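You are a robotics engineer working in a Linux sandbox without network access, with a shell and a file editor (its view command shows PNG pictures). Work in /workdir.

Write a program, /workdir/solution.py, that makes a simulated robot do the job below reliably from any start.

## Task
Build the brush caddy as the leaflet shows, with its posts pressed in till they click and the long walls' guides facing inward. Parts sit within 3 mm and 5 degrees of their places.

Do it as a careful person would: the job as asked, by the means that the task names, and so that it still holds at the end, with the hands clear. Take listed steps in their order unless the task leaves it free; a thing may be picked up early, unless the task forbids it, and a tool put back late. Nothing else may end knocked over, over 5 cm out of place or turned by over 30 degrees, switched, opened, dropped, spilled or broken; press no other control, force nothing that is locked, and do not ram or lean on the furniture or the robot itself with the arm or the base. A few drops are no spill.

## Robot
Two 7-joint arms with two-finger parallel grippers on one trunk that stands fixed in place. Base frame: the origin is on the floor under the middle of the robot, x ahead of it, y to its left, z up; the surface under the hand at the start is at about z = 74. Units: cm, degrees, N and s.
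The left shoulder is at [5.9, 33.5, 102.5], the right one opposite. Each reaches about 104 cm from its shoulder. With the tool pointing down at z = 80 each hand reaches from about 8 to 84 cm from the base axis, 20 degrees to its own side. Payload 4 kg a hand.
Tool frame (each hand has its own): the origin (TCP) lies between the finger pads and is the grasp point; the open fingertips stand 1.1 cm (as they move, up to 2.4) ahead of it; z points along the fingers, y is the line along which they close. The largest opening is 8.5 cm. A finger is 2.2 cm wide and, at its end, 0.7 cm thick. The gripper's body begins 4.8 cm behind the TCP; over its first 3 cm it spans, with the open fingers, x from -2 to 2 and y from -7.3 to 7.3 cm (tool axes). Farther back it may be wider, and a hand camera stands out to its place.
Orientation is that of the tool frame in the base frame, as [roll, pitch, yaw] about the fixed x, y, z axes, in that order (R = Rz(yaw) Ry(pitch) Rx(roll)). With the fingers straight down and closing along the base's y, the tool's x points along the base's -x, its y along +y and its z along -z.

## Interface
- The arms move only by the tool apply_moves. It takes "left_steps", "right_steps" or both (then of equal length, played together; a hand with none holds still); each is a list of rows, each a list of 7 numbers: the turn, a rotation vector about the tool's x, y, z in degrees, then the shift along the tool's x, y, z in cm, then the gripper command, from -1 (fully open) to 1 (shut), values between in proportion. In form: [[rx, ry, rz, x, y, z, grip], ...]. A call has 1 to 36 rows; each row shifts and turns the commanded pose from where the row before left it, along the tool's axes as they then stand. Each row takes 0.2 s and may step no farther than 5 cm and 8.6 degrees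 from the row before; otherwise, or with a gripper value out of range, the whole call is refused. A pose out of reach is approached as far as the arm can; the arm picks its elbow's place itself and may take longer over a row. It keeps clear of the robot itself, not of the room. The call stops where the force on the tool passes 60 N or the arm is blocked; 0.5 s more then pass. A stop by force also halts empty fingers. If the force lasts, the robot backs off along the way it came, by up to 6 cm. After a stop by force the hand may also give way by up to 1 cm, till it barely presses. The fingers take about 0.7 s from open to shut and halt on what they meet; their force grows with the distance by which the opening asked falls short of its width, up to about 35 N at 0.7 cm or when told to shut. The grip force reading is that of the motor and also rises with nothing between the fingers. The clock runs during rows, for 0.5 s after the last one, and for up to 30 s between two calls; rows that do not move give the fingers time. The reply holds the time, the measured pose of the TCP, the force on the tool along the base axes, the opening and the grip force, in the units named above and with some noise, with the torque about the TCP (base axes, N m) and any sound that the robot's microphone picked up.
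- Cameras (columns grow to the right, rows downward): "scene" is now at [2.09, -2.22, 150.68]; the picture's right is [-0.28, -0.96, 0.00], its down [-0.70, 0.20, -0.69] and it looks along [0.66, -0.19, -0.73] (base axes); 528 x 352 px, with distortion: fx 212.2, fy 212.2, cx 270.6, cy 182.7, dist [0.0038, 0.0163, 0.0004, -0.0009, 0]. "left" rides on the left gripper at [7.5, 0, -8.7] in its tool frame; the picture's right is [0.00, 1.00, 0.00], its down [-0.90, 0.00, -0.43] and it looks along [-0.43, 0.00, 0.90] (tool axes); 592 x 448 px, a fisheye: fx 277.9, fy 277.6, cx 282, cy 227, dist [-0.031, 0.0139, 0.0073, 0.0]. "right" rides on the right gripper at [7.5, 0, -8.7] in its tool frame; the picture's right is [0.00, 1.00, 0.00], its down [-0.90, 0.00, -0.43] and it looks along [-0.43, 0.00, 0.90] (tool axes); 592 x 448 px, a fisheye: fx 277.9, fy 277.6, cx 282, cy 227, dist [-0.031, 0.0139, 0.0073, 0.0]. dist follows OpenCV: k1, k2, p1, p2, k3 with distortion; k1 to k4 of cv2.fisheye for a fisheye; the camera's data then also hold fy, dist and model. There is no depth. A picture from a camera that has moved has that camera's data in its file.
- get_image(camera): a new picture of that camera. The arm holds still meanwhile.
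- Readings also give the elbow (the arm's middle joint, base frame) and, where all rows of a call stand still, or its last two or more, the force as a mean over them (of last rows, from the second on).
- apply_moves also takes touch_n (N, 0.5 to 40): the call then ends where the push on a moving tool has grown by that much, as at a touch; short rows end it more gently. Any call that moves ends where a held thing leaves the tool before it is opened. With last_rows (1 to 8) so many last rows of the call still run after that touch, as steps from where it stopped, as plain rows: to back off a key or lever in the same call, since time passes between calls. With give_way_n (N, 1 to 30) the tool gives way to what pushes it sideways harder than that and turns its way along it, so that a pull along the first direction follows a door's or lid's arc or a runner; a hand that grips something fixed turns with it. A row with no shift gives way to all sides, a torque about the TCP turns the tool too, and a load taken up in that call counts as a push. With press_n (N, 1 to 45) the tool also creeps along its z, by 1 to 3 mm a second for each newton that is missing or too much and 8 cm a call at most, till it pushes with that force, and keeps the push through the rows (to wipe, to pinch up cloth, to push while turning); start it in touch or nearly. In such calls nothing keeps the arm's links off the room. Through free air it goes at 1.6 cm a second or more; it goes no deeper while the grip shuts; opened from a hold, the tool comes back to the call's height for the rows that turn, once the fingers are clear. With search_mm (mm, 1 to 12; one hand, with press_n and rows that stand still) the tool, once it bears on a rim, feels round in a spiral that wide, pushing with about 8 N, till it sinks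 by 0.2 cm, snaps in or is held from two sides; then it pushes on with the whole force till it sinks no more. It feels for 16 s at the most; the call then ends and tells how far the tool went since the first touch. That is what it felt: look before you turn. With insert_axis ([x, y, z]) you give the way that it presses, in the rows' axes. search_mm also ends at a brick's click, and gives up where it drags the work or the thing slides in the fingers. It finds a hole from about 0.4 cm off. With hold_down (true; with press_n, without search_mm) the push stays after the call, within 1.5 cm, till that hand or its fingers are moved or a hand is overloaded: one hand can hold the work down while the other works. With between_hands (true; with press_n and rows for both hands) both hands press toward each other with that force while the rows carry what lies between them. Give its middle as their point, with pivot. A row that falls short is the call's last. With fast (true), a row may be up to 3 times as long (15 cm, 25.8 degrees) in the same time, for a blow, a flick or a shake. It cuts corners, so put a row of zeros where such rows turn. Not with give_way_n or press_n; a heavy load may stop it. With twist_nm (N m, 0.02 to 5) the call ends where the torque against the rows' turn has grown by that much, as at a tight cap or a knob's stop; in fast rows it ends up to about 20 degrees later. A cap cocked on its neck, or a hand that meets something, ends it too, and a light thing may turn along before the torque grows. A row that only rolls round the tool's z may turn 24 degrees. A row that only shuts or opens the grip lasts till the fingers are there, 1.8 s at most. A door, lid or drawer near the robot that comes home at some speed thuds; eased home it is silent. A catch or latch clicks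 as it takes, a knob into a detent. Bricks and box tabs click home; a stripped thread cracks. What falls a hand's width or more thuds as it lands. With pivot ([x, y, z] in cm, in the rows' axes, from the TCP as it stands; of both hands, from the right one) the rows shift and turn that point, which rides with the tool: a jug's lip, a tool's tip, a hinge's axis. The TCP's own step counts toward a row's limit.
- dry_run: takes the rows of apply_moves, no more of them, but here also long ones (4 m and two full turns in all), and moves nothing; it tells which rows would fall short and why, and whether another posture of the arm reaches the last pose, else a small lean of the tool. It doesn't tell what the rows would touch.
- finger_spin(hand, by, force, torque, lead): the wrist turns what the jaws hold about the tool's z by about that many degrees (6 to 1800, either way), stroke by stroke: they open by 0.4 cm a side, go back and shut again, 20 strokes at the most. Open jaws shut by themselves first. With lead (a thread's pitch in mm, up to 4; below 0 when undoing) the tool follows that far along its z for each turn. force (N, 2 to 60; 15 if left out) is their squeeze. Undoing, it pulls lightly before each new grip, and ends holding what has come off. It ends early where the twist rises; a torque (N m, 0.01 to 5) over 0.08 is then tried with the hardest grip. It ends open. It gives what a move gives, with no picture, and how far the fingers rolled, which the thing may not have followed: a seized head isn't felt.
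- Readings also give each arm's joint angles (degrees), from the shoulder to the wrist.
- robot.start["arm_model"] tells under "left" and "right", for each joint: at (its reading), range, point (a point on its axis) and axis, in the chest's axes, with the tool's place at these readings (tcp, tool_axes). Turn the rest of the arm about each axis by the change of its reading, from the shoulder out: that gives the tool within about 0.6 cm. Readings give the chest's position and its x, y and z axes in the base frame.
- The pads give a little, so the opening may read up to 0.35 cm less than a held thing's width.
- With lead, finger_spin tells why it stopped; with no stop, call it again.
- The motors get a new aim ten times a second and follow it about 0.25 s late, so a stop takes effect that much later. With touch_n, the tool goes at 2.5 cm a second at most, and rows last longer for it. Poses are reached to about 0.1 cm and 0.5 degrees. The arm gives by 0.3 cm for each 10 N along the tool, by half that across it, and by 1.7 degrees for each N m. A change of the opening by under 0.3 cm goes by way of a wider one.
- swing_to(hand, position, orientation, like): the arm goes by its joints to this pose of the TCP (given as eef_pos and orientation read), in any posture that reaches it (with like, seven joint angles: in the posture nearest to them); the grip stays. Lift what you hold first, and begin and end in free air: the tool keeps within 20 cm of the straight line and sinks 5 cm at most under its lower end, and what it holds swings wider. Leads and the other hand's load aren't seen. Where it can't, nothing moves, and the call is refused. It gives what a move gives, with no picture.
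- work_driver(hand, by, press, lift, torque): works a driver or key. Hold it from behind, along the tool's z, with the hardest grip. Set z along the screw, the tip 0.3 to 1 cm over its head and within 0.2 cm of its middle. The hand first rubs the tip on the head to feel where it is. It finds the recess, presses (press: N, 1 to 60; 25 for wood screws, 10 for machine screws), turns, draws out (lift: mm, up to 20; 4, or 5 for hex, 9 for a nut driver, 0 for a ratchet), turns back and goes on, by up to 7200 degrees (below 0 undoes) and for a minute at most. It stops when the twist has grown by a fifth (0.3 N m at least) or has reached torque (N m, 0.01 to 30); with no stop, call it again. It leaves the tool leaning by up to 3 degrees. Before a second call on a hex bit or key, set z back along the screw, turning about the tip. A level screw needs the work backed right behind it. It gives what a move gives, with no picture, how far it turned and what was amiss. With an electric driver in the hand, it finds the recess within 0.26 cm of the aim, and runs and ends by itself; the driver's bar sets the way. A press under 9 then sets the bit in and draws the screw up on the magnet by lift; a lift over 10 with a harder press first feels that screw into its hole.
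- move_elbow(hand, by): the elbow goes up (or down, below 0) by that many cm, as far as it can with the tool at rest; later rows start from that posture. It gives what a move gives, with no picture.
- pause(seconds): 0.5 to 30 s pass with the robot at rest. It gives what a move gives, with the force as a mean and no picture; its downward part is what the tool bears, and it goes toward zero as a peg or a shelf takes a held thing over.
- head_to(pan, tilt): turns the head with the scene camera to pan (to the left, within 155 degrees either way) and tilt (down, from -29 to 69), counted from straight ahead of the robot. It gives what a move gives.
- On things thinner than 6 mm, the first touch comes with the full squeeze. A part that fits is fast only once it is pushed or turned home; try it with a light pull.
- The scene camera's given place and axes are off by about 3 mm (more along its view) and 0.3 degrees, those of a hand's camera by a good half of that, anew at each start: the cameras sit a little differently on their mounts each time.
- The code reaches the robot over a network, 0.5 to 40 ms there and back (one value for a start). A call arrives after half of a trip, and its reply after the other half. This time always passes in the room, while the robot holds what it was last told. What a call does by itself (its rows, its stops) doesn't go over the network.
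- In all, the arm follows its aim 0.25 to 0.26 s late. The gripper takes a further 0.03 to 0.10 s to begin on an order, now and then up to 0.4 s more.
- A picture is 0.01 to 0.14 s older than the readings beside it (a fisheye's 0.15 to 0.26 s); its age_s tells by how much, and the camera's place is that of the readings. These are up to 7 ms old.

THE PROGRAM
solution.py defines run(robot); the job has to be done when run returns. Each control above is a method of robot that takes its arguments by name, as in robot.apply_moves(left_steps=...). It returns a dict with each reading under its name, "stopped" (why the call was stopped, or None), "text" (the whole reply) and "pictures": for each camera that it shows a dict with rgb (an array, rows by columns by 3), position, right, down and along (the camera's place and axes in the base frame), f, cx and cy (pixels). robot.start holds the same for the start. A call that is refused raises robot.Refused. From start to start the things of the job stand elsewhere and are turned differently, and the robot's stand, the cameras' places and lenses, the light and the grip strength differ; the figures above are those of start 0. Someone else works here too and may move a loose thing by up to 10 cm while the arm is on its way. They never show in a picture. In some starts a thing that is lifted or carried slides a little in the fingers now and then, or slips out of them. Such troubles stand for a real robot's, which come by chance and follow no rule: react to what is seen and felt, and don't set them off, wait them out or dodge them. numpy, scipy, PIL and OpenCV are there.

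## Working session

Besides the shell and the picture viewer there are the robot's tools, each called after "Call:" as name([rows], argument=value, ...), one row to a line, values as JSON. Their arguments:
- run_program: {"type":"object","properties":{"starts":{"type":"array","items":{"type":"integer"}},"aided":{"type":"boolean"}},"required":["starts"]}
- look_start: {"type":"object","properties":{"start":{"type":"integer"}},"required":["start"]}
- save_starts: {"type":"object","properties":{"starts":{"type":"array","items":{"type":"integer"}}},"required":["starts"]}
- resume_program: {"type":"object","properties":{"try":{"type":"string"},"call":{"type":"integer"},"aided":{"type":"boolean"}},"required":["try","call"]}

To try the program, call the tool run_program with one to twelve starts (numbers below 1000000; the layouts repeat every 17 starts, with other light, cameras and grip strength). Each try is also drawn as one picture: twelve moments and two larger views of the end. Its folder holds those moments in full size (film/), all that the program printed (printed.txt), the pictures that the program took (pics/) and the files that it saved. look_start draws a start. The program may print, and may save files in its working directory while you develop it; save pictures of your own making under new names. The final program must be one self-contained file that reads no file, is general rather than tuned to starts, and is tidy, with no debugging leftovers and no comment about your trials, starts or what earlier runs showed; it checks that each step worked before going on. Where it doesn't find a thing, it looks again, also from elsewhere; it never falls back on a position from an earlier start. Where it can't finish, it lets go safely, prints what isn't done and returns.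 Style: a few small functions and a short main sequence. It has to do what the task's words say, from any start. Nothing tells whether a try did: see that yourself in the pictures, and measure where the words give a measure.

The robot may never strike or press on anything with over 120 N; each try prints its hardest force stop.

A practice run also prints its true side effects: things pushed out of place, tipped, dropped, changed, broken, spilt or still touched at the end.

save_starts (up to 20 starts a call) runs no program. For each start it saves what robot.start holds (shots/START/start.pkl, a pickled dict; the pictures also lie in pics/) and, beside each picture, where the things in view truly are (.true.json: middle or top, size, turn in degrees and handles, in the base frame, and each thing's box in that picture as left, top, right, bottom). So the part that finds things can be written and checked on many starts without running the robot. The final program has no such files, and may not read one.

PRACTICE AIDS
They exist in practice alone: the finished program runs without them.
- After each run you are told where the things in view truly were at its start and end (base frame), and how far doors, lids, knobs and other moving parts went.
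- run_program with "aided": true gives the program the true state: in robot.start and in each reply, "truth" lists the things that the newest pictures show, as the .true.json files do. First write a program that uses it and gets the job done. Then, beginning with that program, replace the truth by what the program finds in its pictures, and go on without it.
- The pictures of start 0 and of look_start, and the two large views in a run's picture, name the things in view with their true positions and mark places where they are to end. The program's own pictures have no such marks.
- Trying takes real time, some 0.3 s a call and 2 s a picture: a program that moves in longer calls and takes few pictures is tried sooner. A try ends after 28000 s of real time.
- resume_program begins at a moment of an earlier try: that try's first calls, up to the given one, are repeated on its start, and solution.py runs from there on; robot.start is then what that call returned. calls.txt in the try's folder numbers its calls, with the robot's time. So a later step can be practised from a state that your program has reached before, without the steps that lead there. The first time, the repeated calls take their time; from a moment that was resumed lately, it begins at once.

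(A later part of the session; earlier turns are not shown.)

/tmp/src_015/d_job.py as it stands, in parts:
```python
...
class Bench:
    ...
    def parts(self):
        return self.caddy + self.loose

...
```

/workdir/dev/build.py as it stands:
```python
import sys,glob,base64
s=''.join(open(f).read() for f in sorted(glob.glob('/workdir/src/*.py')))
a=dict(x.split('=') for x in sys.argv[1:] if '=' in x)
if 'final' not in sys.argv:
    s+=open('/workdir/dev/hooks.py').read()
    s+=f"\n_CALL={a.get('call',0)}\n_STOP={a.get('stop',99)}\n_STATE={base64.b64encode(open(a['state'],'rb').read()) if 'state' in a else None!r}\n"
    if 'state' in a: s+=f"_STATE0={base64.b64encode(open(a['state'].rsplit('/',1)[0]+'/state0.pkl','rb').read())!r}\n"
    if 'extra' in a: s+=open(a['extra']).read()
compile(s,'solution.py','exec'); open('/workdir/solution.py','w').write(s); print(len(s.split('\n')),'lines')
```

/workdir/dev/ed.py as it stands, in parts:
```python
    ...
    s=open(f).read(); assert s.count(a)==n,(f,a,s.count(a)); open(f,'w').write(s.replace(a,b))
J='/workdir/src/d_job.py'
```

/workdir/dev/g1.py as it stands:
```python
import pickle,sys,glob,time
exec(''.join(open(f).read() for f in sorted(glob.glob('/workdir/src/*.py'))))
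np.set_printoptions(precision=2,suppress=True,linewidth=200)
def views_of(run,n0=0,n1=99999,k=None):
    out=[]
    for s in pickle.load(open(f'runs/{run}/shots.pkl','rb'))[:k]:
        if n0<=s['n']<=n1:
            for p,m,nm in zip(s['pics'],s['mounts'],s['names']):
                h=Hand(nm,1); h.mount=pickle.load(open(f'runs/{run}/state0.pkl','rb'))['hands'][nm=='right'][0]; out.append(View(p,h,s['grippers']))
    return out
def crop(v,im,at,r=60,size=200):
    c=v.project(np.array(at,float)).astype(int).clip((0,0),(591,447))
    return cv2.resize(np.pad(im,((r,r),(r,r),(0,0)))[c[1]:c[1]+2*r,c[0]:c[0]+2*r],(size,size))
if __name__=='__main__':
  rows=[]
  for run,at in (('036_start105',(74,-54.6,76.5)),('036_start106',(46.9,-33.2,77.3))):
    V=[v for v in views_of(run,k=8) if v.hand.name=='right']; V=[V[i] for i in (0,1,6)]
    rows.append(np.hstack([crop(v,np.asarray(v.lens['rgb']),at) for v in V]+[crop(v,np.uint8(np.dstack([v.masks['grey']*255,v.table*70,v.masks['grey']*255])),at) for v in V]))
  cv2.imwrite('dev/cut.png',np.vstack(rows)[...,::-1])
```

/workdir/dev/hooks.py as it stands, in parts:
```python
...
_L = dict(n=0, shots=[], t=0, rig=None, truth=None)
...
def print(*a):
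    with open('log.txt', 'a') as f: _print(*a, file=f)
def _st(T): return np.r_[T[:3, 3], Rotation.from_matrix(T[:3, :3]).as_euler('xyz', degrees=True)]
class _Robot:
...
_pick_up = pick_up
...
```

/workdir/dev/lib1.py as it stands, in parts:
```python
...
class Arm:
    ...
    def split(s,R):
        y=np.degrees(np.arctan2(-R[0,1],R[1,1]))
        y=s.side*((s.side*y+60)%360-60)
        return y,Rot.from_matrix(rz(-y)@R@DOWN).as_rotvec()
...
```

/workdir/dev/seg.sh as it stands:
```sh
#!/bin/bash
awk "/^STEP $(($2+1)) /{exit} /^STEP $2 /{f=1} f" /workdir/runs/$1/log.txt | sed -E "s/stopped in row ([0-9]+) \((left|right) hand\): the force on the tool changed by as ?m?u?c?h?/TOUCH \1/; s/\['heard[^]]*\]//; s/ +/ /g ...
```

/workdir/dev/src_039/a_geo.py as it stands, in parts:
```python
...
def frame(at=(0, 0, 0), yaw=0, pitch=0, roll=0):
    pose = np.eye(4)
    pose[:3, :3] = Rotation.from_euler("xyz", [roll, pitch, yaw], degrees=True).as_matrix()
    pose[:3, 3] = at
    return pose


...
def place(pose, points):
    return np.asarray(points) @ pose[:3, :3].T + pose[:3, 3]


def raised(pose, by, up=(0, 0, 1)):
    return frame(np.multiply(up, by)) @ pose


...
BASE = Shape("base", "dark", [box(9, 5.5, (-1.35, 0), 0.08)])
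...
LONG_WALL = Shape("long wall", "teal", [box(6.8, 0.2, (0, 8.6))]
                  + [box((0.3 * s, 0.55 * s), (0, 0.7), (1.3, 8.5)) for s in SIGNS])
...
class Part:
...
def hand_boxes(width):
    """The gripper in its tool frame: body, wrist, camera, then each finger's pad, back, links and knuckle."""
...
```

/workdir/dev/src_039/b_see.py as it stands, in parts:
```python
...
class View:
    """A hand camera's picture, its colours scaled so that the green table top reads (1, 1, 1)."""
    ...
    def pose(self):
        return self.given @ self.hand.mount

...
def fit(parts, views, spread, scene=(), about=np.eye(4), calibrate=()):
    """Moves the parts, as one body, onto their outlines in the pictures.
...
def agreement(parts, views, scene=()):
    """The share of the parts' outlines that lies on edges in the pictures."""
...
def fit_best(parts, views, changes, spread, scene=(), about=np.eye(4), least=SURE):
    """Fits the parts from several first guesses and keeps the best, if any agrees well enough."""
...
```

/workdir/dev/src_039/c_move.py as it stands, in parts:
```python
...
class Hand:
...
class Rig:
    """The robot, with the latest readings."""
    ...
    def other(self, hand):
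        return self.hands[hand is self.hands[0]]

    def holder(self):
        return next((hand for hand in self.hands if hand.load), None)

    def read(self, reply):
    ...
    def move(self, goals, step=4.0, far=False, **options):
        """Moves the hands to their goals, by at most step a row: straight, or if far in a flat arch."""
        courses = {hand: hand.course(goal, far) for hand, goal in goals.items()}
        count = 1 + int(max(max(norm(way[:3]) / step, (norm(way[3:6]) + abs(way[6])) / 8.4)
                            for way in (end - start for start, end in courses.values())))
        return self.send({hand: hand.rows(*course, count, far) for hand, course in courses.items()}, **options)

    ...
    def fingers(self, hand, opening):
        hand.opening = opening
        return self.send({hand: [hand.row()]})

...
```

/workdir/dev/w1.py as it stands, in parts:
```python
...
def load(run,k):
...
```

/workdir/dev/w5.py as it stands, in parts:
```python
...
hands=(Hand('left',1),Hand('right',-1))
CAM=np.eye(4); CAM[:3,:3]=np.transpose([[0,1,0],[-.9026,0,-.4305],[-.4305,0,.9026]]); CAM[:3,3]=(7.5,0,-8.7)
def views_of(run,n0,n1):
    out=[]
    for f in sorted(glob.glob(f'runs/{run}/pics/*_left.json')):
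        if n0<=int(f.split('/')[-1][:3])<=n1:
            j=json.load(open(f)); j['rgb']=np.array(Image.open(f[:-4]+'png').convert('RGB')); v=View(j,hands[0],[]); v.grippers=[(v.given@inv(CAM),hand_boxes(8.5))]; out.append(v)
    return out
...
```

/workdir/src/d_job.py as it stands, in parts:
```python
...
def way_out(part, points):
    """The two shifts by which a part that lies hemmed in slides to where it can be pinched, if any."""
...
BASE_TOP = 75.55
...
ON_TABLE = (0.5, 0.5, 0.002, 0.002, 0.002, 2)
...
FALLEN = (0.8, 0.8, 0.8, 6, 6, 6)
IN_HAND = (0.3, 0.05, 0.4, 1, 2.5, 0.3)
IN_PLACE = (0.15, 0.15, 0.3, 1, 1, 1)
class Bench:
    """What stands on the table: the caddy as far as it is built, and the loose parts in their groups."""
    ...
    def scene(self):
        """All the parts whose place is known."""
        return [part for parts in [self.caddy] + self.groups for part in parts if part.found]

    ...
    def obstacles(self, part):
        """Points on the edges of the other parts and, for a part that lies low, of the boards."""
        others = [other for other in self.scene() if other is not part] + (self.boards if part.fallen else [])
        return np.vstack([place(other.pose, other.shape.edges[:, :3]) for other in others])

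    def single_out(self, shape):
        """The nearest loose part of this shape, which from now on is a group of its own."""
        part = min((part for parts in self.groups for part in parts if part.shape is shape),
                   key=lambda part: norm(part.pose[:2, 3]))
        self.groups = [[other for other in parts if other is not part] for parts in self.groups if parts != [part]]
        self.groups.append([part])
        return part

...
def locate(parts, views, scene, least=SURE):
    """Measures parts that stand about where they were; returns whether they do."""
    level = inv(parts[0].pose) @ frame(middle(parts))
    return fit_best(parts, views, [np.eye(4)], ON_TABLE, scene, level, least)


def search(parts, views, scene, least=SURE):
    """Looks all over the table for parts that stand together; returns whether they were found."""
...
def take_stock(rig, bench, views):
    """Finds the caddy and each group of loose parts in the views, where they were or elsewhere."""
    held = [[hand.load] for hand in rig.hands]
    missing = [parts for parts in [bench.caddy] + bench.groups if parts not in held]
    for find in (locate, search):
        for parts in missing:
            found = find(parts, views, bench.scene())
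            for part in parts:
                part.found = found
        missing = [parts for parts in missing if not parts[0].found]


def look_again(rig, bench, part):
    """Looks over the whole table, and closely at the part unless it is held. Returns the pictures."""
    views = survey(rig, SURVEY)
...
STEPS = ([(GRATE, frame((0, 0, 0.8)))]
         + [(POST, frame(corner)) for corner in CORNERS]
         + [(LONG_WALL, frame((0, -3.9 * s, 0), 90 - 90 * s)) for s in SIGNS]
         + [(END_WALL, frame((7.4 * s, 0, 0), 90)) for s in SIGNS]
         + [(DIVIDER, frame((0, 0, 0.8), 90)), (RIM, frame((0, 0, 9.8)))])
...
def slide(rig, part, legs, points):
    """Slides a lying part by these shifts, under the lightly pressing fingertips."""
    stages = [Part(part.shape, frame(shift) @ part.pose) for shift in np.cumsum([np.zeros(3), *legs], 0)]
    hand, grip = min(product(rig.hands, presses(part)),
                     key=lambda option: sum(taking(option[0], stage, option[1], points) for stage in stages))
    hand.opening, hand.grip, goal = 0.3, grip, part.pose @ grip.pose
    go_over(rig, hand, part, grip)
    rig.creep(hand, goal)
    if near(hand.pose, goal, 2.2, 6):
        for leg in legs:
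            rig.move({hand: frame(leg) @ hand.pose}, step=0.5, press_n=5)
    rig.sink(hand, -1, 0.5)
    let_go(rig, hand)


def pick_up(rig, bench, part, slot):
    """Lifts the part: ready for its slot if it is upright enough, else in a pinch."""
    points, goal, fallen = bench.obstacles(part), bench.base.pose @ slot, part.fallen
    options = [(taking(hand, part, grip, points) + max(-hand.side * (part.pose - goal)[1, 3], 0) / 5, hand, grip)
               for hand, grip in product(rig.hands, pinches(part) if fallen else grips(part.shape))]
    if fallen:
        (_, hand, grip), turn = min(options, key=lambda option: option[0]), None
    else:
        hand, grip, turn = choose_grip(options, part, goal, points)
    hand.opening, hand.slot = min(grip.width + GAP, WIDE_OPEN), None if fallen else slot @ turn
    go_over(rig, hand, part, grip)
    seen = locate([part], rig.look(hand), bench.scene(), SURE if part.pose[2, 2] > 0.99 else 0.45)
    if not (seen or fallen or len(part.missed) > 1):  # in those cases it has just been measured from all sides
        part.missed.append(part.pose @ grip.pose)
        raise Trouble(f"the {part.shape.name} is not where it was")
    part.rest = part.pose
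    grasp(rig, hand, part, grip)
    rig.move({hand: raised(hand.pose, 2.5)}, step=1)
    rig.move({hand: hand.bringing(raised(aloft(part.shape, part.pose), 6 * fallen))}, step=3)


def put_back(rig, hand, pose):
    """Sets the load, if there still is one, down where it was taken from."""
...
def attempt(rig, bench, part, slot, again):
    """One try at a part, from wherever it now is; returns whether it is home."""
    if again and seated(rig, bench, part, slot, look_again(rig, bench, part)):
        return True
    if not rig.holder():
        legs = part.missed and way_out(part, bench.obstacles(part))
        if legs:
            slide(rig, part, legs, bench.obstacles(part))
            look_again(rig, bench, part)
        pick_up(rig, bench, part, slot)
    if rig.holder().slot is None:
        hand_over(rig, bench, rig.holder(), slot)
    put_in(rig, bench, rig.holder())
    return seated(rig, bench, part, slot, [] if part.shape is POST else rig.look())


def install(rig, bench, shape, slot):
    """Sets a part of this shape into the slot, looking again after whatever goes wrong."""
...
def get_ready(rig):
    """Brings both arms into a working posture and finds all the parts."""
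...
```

```bash
cd /workdir; cat > dev/w6.py <<'E'
exec(open('dev/w5.py').read())
b=load('runs/036_start111',5); p=b.single_out(LONG_WALL); G=[g for g in b.groups if len(g)==3][0]
for i,(n0,n1) in ((1,(242,255)),(2,(285,298)),(4,(353,366)),(5,(386,398)),(5,(421,433)),(5,(453,465)),(5,(485,497))):
    p.pose=pickle.load(open(f'/tmp/p60_{i}.pkl','rb')); V=views_of('039_start60',n0,n1)
    r=locate(G,V,b.scene()); print(n0,r,round(agreement(G,V,b.scene()),2),[round(float(agreement([q],V,b.scene())),2) for q in G],G[0].pose[:3,3],end=' ')
    for dz in (0,0.2,0.4):
        p.pose=raised(pickle.load(open(f'/tmp/p60_{i}.pkl','rb')),dz); p.missed=[np.eye(4)]*(n0//33-8); print(np.array(way_out(p,b.obstacles(p))).ravel(),end=' ')
    print(flush=True)
print([(q.shape.name,q.pose[:3,3]) for q in b.boards])
E
timeout 100 python3 dev/w6.py; sed -n '/^def agreement/,/^def guides_shown/p' src/b_see.py
```

```text
242 False 0.3 [0.52, 0.11, 0.18] [73.7 38.4 74.6] [ 2.  -4.2  0.   0.1 -1.1  0. ] [ 2.  -4.2  0.   0.1 -1.1  0. ] [ 2.  -4.2  0.   0.1 -1.1  0. ] 
285 False 0.31 [0.51, 0.15, 0.17] [73.7 38.4 74.6] [ 0.6 -0.4  0.   0.5 -3.6 -0. ] [ 0.6 -0.4  0.   0.5 -3.6 -0. ] [ 0.6 -0.4  0.   0.5 -3.6 -0. ] 
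353 False 0.36 [0.54, 0.22, 0.22] [73.7 38.4 74.6] [ 0.4 -0.4  0.  -0.3  3.9 -0. ] [ 0.4 -0.4  0.  -0.3  3.9 -0. ] [ 0.4 -0.4  0.  -0.3  3.9 -0. ] 
386 True 0.57 [0.73, 0.47, 0.41] [73.3 38.1 74.6] [-2.6  0.2  0.   2.5  3.6 -0. ] [-1.2  1.4  0.   1.2  1.8 -0. ] [-1.2  1.4  0.   1.2  1.8 -0. ] 
421 False 0.45 [0.38, 0.48, 0.45] [73.3 38.1 74.6] [-0.2  3.4  0.   0.1  4.6 -0. ] [-0.4  0.2  0.   0.4 -6.6  0. ] [-0.4  0.2  0.   0.4 -6.6  0. ] 
453 False 0.4 [0.35, 0.42, 0.41] [73.3 38.1 74.6] [ 0.2 -1.1  0.   0.4 -5.5  0. ] [-0.4 -0.5 -0.   0.7 -5.9  0. ] [-0.4 -0.5 -0.   0.7 -5.9  0. ] 
485 False 0.42 [0.35, 0.46, 0.41] [73.3 38.1 74.6] [-0.5  2.8  0.  -1.2  4.7 -0. ] [-0.5  2.8  0.  -1.2  4.7 -0. ] [-0.5  2.8  0.  -1.2  4.7 -0. ] 
[('post block', array([ 65.1, -17.9,  75.6])), ('panel rack', array([63.3, 38. , 74.6]))]
def agreement(parts, views, scene=()):
    """The share of the parts' outlines that lies on edges in the pictures."""
    offsets = np.arange(-3, 3.1, PROFILE_STEP)
    strength = [edge_profiles(view, part, *outline(view, part, {*scene, *parts})[1:], offsets)
                for view, part in product(views, parts)]
    offset, weight = nearest_edges(np.vstack(strength), offsets)
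    return (weight * (abs(offset) < 1)).sum() / (len(weight) + 8)


GRID = 0.3
GRID_X, GRID_Y = np.arange(26, 94, GRID), np.arange(-70, 62, GRID)


def colour_map(views, colours, heights, others):
    """How often each spot over the table shows one of the colours, leaving out the other parts."""
    spots = np.stack(np.meshgrid(GRID_X, GRID_Y, np.mean(heights)), -1).reshape(-1, 3)
    hits, looks = np.zeros((2, len(GRID_Y), len(GRID_X)), np.float32)
    for view in views:
        seen = view.shows(spots, others).reshape(hits.shape)
        mask = np.float32(np.any([view.masks[colour] for colour in colours], 0))
        for z in heights:
            pixel = view.project(spots + (0, 0, z - np.mean(heights))).reshape(*hits.shape, 2)
            hits += seen * cv2.remap(mask, pixel.astype(np.float32), None, cv2.INTER_LINEAR)
            looks += seen
    return hits / (looks + 0.2), looks > 0


def footprint(parts, yaw):
    """A pattern that is positive on the turned parts and negative just around them."""
    cover = np.zeros((101, 101), np.uint8)
    turn = frame(yaw=yaw) @ frame(-middle(parts))
    for part in parts:
        for solid in part.shape.boxes:
            corners = place(turn @ part.pose, lattice([solid], 2))
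            hull = cv2.convexHull(np.int32((corners[:, :2] / GRID + 50) * 16))
            cv2.fillConvexPoly(cover, hull, 1, shift=4)
    ring = cv2.dilate(cover, cv2.getStructuringElement(cv2.MORPH_ELLIPSE, (11, 11))) - cover
    return np.float32(cover / cover.sum() - ring / ring.sum())


def candidates(parts, views, yaws, others, count):
    """The changes of pose that lay the parts on the best patches of their colour."""
    top = parts[0].corners[:, 2].max()
    heights = np.linspace(top - 6.5, top - 1.5, 4) if parts[0].stands else [top]
    shares, seen = colour_map(views, {part.shape.colour for part in parts}, heights, others)
    scores = np.array([cv2.filter2D(shares, -1, footprint(parts, yaw)) for yaw in yaws]) * seen
    changes = []
    for _ in range(count):
        turn, row, column = np.unravel_index(scores.argmax(), scores.shape)
        if scores.max() > 0.12:
            changes.append(frame((GRID_X[column], GRID_Y[row], 0), yaws[turn]) @ frame(-middle(parts)))
        scores[:, max(row - 8, 0):row + 9, max(column - 8, 0):column + 9] = 0
    return changes


CELL, FIRST_CELL, CELLS = 0.4, np.array([28, -68, TABLE]), (130, 320, 34)


def colour_volume(views, colour, others):
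    """The views' votes for the colour in each cell over the table: without and with those before a like part."""
    def votes(view, points):
        return map_coordinates((view.masks[colour] - 0.6) * view.table, view.project(points).T[::-1], order=1)

    cells = FIRST_CELL + CELL * np.indices(CELLS).reshape(3, -1).T
    likely = np.concatenate([sum(votes(view, some) > 0 for view in views) > 1 for some in np.array_split(cells, 40)])
    cells, volume = cells[likely], np.zeros((2, len(cells)), np.float32)
    for layer, alike in zip(volume, ([part for part in others if part.shape.colour == colour], [])):
        layer[likely] = sum(votes(view, cells) * view.shows(cells, others, alike) for view in views)
    return volume.reshape(2, *CELLS)


def poses_in(volume, shape):
    """Poses at which the shape lies within the volume's largest patches, each from rounds of random trials."""
    random, count, labels = np.random.default_rng(0), 2500, label(volume[0] > 0.45)[0]
    clearly, perhaps = (distance_transform_edt(layer < 0.45, CELL) for layer in volume)
    distance, sizes = np.minimum(clearly, perhaps + 0.1).clip(max=3), np.bincount(labels[labels > 0])
    slope = CELL * np.arange(CELLS[2]) - 3 * volume.max(0).clip(0)  # falls toward the table and toward many votes
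    for patch, pull in product([i for i in np.argsort(-sizes)[:4] if sizes[i] > 60], (0, 0.03, 0.1)):
        points = random.permutation(0.93 * (lattice(shape.boxes, 4) - shape.centre))[:80] / CELL
        at, cost = random.choice(np.argwhere(labels == patch), count), distance + pull * slope
        turn = Rotation.from_quat(random.normal(size=(count, 4)))
        for spread in (1.2, 1, 0.8, 0.6, 0.4, 0.3, 0.2, 0.1, 0):
            cells = at[:, :, None] + turn.as_matrix() @ points.T
            misfit = map_coordinates(cost, cells.transpose(1, 0, 2), order=1, cval=3).mean(1)
            best = np.resize(misfit.argsort()[:30], count)
            at = at[best] + spread / CELL * random.normal(size=(count, 3))
            turn = Rotation.from_rotvec(0.22 * spread * random.normal(size=(count, 3))) * turn[best]
        pose = from_step(np.r_[FIRST_CELL + CELL * at[0], turn[0].as_rotvec(degrees=True)])
        yield from (pose @ frame(roll=roll) @ frame(-shape.centre) for roll in (0, 180))


def guides_shown(pose, views, others):
```

```bash
cd /workdir; python3 - <<'E'
p='src/d_job.py'; s=open(p).read()
def sub(a,b):
    global s
    assert s.count(a)==1,a; s=s.replace(a,b)
sub('''        """Points on the edges of the other parts and, for a part that lies low, of the boards."""
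        others = [other for other in self.scene() if other is not part] + (self.boards if part.fallen else [])
        return np.vstack([place(other.pose, other.shape.edges[:, :3]) for other in others])
''','''        """Points on the edges of the other parts, as last seen, and for a part that lies low of the boards."""
        things = sum(self.groups, self.caddy) + (self.boards if part.fallen else [])
        return np.vstack([place(other.pose, other.shape.edges[:, :3]) for other in things if other is not part])
''')
sub('''    """Slides a lying part by these shifts, under the lightly pressing fingertips."""''','''    """Slides a lying part by these shifts under the fingertips, lightly and briskly so that it does not snag."""''')
sub("step=0.5, press_n=5)","step=2.5, press_n=3)")
sub('''def pick_up(rig, bench, part, slot):''','''def make_room(rig, bench, part):
    """Slides a part that could not be gripped out from between the others, and sees where it got to."""
    for _ in range(3):
        legs = part.missed and way_out(part, bench.obstacles(part))
        if not legs:
            return
        slide(rig, part, legs, bench.obstacles(part))
        look_again(rig, bench, part)


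def pick_up(rig, bench, part, slot):''')
sub('''        legs = part.missed and way_out(part, bench.obstacles(part))
        if legs:
            slide(rig, part, legs, bench.obstacles(part))
            look_again(rig, bench, part)
        pick_up(''','''        make_room(rig, bench, part)
        pick_up(''')
open(p,'w').write(s)
E
cat > dev/w7.py <<'E'
exec(open('dev/w5.py').read()); import os,shutil
F=sorted(glob.glob('runs/039_start60/pics/*t.json')); F=[f for f in F if not f.split('/')[-1].startswith('000')][:8]; print([f[-14:] for f in F]); V=[]
for f in F:
    j=json.load(open(f)); j['rgb']=np.array(Image.open(f[:-4]+'png').convert('RGB')); V.append(View(j,hands['right' in f],[]))
for a,b in zip(V[::2],V[1::2]): a.grippers=b.grippers=[(v.given@inv(CAM),hand_boxes(8.5)) for v in (a,b)]
base=Part(BASE,frame((0,0,BASE_TOP))); print(search([base],V[:4],(),0.3)); fit([base],V,ON_TABLE,calibrate=hands); print(base.pose[:3,3],agreement([base],V))
S=pickle.load(open('runs/036_start111/state5.pkl','rb')); S['hands']=[(h.mount,8.5) for h in hands]
b=load('runs/036_start111',5); p=b.single_out(LONG_WALL); p.pose=raised(pickle.load(open('/tmp/p60_1.pkl','rb')),0.5)
print(fit_best([p],views_of('039_start60',242,270),[np.eye(4)],FALLEN,b.scene()),p.pose[:3,3])
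S['groups']=[[(q.shape.name,q.pose) for q in g] for g in b.groups]
os.makedirs('dev/s60',exist_ok=True); pickle.dump(S,open('dev/s60/state5.pkl','wb')); shutil.copy('runs/036_start111/state0.pkl','dev/s60')
G=[g for g in b.groups if len(g)==3][0]
for i,(n0,n1) in ((4,(353,366)),(5,(386,398)),(5,(421,433)),(5,(453,465))):
    p.pose=raised(pickle.load(open(f'/tmp/p60_{i}.pkl','rb')),.5); V=views_of('039_start60',n0,n1)
    r=locate(G,V,b.scene()); print(n0,r,round(agreement(G,V,b.scene()),2),[round(float(agreement([q],V,b.scene())),2) for q in G],G[0].pose[:3,3])
E
timeout 100 python3 dev/w7.py
cat > dev/x4.py <<'E'
_so = Bench.single_out
def _so2(self, shape):
    p = _so(self, shape)
    if p.fallen: p.missed.append(np.eye(4))
    return p
Bench.single_out = _so2
E
python3 dev/build.py state=dev/s60/state5.pkl call=235 stop=6 extra=dev/x4.py
```

```text
['/006_left.json', '007_right.json', '/011_left.json', '012_right.json', '/016_left.json', '017_right.json', '/021_left.json', '022_right.json']
True
[65.9  8.  75.5] 0.89502347
True [71.3 38.2 76.4]
353 False 0.51 [0.78, 0.36, 0.27] [73.7 38.4 74.6]
386 True 0.6 [0.67, 0.46, 0.57] [73.5 38.1 74.6]
421 False 0.5 [0.38, 0.49, 0.61] [73.5 38.1 74.6]
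453 False 0.45 [0.35, 0.41, 0.55] [73.5 38.1 74.6]
1349 lines
```

Call:
resume_program(try="039_start60", call=235)

```text
start 60: the program ran to its end; ended at 656 s after 74 calls; force stops 0; side effects: none; picture: runs/042_start60/film.png
truly, at the start (base frame, cm): caddy base middle [66.0, 8.0, 74.8], turned -90.0 degrees; drain grate middle [53.7, 8.3, 74.9], turned 179.0 degrees; long wall panel middle [73.5, 38.4, 78.9], turned -88.0 degrees; end wall panel middle [62.1, 43.7, 78.9], turned -88.0 degrees; long wall panel middle [68.0, 38.1, 78.9], turned -88.0 degrees; end wall panel middle [62.5, 32.1, 78.9], turned -88.0 degrees; dividing panel middle [55.8, 37.6, 78.4], turned -88.0 degrees; top rim middle [66.9, -18.1, 77.0], turned -96.0 degrees; corner post middle [76.1, -10.1, 80.2], turned -96.0 degrees; corner post middle [75.4, -16.0, 80.2], turned -96.0 degrees; corner post middle [74.7, -22.0, 80.2], turned -96.0 degrees; corner post middle [74.1, -28.0, 80.2], turned -96.0 degrees; post block middle [65.1, -17.9, 75.3], turned -96.0 degrees; panel rack middle [63.3, 37.9, 74.9], turned -88.0 degrees; caddy leaflet middle [93.1, -17.6, 87.3], turned -85.0 degrees
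truly, at the end (base frame, cm): caddy base middle [66.0, 8.1, 74.8], turned -90.0 degrees; drain grate middle [66.1, 8.1, 75.5], turned 90.0 degrees; long wall panel middle [73.8, 38.4, 78.9], turned -88.0 degrees; end wall panel middle [61.8, 43.7, 78.9], turned -88.0 degrees; long wall panel middle [62.4, 8.1, 79.9], turned 90.0 degrees; end wall panel middle [62.3, 32.0, 78.9], turned -88.0 degrees; dividing panel middle [55.8, 37.6, 78.4], turned -88.0 degrees; top rim middle [66.9, -18.1, 77.0], turned -96.0 degrees; corner post middle [70.0, 0.7, 80.2], turned -90.0 degrees; corner post middle [62.2, 0.7, 80.2], turned -90.0 degrees; corner post middle [69.9, 15.5, 80.2], turned -179.0 degrees; corner post middle [62.1, 15.5, 80.2], turned -90.0 degrees; panel rack middle [63.3, 37.9, 74.9], turned -88.0 degrees; post block middle [65.1, -17.9, 75.3], turned -96.0 degrees; yellow dishcloth middle [91.1, 21.4, 76.5]; caddy leaflet middle [93.1, -17.6, 87.3], turned -85.0 degrees
```

```bash
cd /workdir; cp dev/solution_039.py solution.py; bash dev/seg.sh 042_start60 5 170 | head -120
```

```text
STEP 5 long wall after call 235
 WAY [ 0.17 0.07 -0. 2.35 -5.17 0. ] 4.5
 #237 t512.4 apply [19]  l [67.12, 37.9, 80.5] F[-0.4, -1.4, -0.4] w0.3 
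 #238 t514.7 apply [9]  l [67.18, 37.91, 79.21] F[0.4, -0.7, -0.4] w0.3 
 #239 t516.3 apply [8]  l [67.12, 37.98, 79.11] F[-0.9, -0.6, 1.0] w0.3 TOUCH 6 
 #240 t517.0 apply [1] {'press_n': 3} l [67.34, 38.02, 79.1] F[-0.1, -0.5, 2.0] w0.19 
 #241 t518.1 apply [3] {'press_n': 3} l [69.63, 32.84, 79.09] F[-1.7, -0.4, 2.6] w0.29 
 #242 t519.2 apply [3]  l [69.72, 32.85, 79.89] F[0.6, -0.9, -0.4] w0.29 
 #243 t520.1 apply [1] l [69.72, 32.85, 79.9] F[-0.8, -0.2, -0.3] w1.68 
 #244 t521.5 apply [4] l [69.69, 32.88, 84.59] F[-0.8, 0.3, -0.1] w1.68 
 #245 t522.6 apply [3] l [69.76, 32.85, 92.46] F[-0.1, -0.3, 0.0] w8.48 
 look 0 (#250)
 best long wall 1 False 0.3 [73.71 38.37 74.6 -0. 0. 92.15] [0.29 0.41] 0.2
 best long wall 1 False 0.03 [ 71.32 38.24 76.4 -88.77 0.05 93.16] [0.03 0.04] 0.1
 search long wall 3 False [73.71 38.37 74.6 -0. 0. 92.15] 4.0
 search long wall 1 True [ 73.41 33.49 76.69 -88.77 0.89 96.18] 3.5
 look 4 (#265)
 near long wall True 0.84 [ 73.66 33.61 76.39 -88.83 0. 96.92] 10.6
 WAY [] 0.1
 look 6 (#271)
 grip left [ -5.05 -0.39 4.3 -90. 0. 168. ] 8.6 [ 66.68 -10.15 71.79 -116.85]
 #272 t589.4 apply [13]  l [70.05, 27.13, 82.25] F[-0.3, 0.7, -0.1] w8.48 
 #273 t591.3 apply [7]  l [70.21, 27.57, 79.09] F[-0.6, 0.6, 0.4] w8.48 
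 #274 t593.4 apply [8]  l [70.08, 27.76, 77.81] F[0.7, -0.4, 0.6] w8.48 
 #275 t595.5 apply [7]  l [70.09, 28.05, 77.31] F[0.3, 0.7, 0.3] w8.56 TOUCH 7 
 #276 t596.8 apply [4] {'touch_n': 15} l [70.09, 28.05, 77.29] F[0.3, -0.5, 5.6] w8.6 
 #277 t597.7 apply [1] l [70.08, 28.03, 77.3] F[0.3, 0.5, 5.6] w8.6 
 #278 t598.8 apply [3] l [69.95, 28.13, 79.32] F[-0.3, 0.1, -0.9] w8.6 
 #279 t600.6 apply [6] l [69.9, 28.08, 94.9] F[0.4, -0.2, -1.1] w8.6 
 look 7 (#284)
 best long wall 21 True 0.93 [ 50.07 3.24 97.38 -63.77 -19.05 -158.3 ] [0.87 0.85] 0.5
 grip right [ 0.3 0.25 7.98 0. 24. 0. ] 0.9 [51.78 4.45 63.18 20.68]
 #285 t615.8 apply [17]  r [56.05, -7.43, 102.9] F[0.0, -1.3, 0.2] w2.65 
 #286 t617.7 apply [7]  r [54.52, -4.83, 101.68] F[-0.4, -0.4, -0.1] w2.65 
 #287 t619.8 apply [8]  r [53.9, -3.94, 101.15] F[0.1, 0.5, 0.0] w2.65 
 #288 t621.7 apply [7]  r [53.56, -3.22, 100.52] F[0.5, 0.0, -0.3] w2.65 
 #289 t622.8 apply [1] r [53.51, -3.21, 100.51] F[1.5, -0.5, 0.5] w0.93 
 #290 t624.0 apply [1] l [56.75, 2.34, 98.53] F[-0.3, 0.0, -0.4] w8.6 
 #291 t625.4 apply [4] l [57.99, 5.16, 102.07] F[-0.4, -0.8, 0.2] w8.51 
 #292 t626.5 apply [3] l [60.03, 9.66, 108.07] F[-0.1, -1.1, 0.2] w8.51 
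 look 8 (#297)
 best long wall 5 True 0.86 [ 65.35 9.92 88.64 23.88 -15.42 -23.62] [0.83 0.75] 0.1
 #298 t638.9 apply [9] r [62.25, 7.73, 95.84] F[-0.2, 0.5, -1.0] w0.94 
 #299 t639.6 apply [1]  r [62.33, 7.76, 95.59] F[-0.1, 0.7, 0.1] w0.94 
 #300 t642.0 apply [9]  r [62.35, 7.77, 94.33] F[-0.5, 0.1, -0.1] w0.94 
 #301 t643.9 apply [7]  r [62.34, 7.7, 93.41] F[-0.4, -0.1, -1.3] w0.94 
 #302 t646.4 apply [10]  r [62.39, 7.59, 92.04] F[-0.1, 0.6, -0.3] w0.94 
 #303 t651.4 apply [21]  r [62.39, 7.69, 84.17] F[-0.5, -0.2, 0.4] w0.94 TOUCH 21 
down [-0. 0.07 0.1 0.2 -0.06 -0.23] True
 #304 t652.3 apply [1] r [62.39, 7.7, 84.16] F[0.0, -0.1, -0.4] w2.6 
 #305 t653.6 apply [4] r [62.42, 7.7, 88.79] F[0.6, 0.5, 0.1] w2.6 
 #306 t654.7 apply [3] r [62.22, 7.7, 96.73] F[0.3, -0.1, 0.2] w8.52 
 look 9 (#309)
 best long wall 2 True 0.82 [ 62.12 8.11 75.73 -0.17 0.26 -89.81] [0.65 0.8 ] 0.1
placed True
```

```bash
cd /workdir; python3 - <<'E'
p='src/d_job.py'; s=open(p).read()
def sub(a,b):
    global s
    assert s.count(a)==1,a; s=s.replace(a,b)
sub('''        missing = [parts for parts in missing if not parts[0].found]
''','''        missing = [parts for parts in missing if not parts[0].found]
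    for part in sum(missing, []):
        if part.stands and part not in bench.caddy:  # after a knock each leans its own way in its slot
            part.found = fit_best([part], views, [np.eye(4)], IN_SLOT, bench.scene())
''')
sub('''IN_HAND = (''','''IN_SLOT = (0.2, 0.2, 0.05, 4, 1, 1)
IN_HAND = (''')
open(p,'w').write(s)
E
sed -n '/^def fit_best/,/^def agreement/p' src/b_see.py | head -24
cat > dev/w8.py <<'E'
__name__='x'; exec(open('dev/g1.py').read()); exec(open('dev/w1.py').read().split('for run in')[0]); import shutil
S=pickle.load(open('dev/s60/state5.pkl','rb')); S0=pickle.load(open('dev/s60/state0.pkl','rb')); S0['hands']=S['hands']; pickle.dump(S0,open('runs/042_start60/state0.pkl','wb'))
b=load('dev/s60',5); V=views_of('042_start60',k=4)
class R: hands=(Hand('left',1),Hand('right',-1))
take_stock(R,b,V)
for q in sum(b.groups,[]): print(q.shape.name,q.found,place(q.pose,q.shape.centre),q.pose[2,:3].round(2).tolist(),round(float(agreement([q],V,b.scene())),2))
b=Bench(b.base); take_stock(R,b,V[:2]); print([(q.shape.name,q.found) for q in sum(b.groups,[])])
E
timeout 80 python3 dev/w8.py
cat > dev/x5.py <<'E'
_T0 = time.time(); _ga = _Robot.__getattr__
def _ga2(s, name):
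    if time.time() > _END: raise SystemExit
    return _ga(s, name)
_Robot.__getattr__ = _ga2
_GO_ON = True; _HOME = {}
def pick_up(rig, bench, part, slot):
    first = _L['k'] not in _HOME
    if first: _HOME[_L['k']] = part.pose
    _pick_up(rig, bench, part, slot)
    if first:
        hand = rig.holder(); r = _L['rng']
        rig.move({hand: frame((r.choice([-1, 1]) * r.uniform(0.6, 1.5), r.uniform(-2, 2), -r.uniform(2, 8))) @ hand.pose})
        print('DROP', _st(part.pose)); rig.fingers(hand, hand.grip.width + 1.5)
def put_in(rig, bench, hand):
    print('RECOVERED', hand.load.shape.name); put_back(rig, hand, _HOME[_L['k']]); raise _Done
class _Done(Exception): pass
def _run(robot):
    rig = Rig(robot); bench = get_ready(rig)
    for k in _L['rng'].permutation([5, 7, 9]):
        try: install(rig, bench, *STEPS[k])
        except _Done: pass
E
echo "_END = $(( $(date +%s) + 14*60 ))" >> dev/x5.py; python3 dev/build.py extra=dev/x5.py
```

```text
def fit_best(parts, views, changes, spread, scene=(), about=np.eye(4), least=SURE):
    """Fits the parts from several first guesses and keeps the best, if any agrees well enough."""
    best, others = None, set(scene) - set(parts)
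    for trial in [[Part(part.shape, change @ part.pose) for part in parts] for change in changes]:
        fit(trial, views, spread, others, about)
        share = agreement(trial, views, others)
        if share > least:
            best, least = trial, share + 0.01
    if best:
        shift_all(parts, best[0].pose @ inv(parts[0].pose))
    return bool(best)
top rim True [ 66.9 -18.1  77. ] [0.0, 0.0, 1.0] 0.62
long wall True [73.7 38.3 78.9] [-0.0, 0.06, 1.0] 0.93
end wall True [61.8 43.6 78.9] [0.0, -0.07, 1.0] 0.94
end wall True [62.3 32.  78.9] [0.01, -0.06, 1.0] 0.64
divider True [55.8 37.6 78.4] [0.0, 0.0, 1.0] 0.93
long wall True [69.1 33.  76.5] [-0.02, -1.0, 0.02] 0.74
[('top rim', True), ('post', False), ('post', False), ('post', False), ('post', False), ('long wall', False), ('long wall', False), ('end wall', False), ('end wall', False), ('divider', True), ('drain grate', True)]
1369 lines
```

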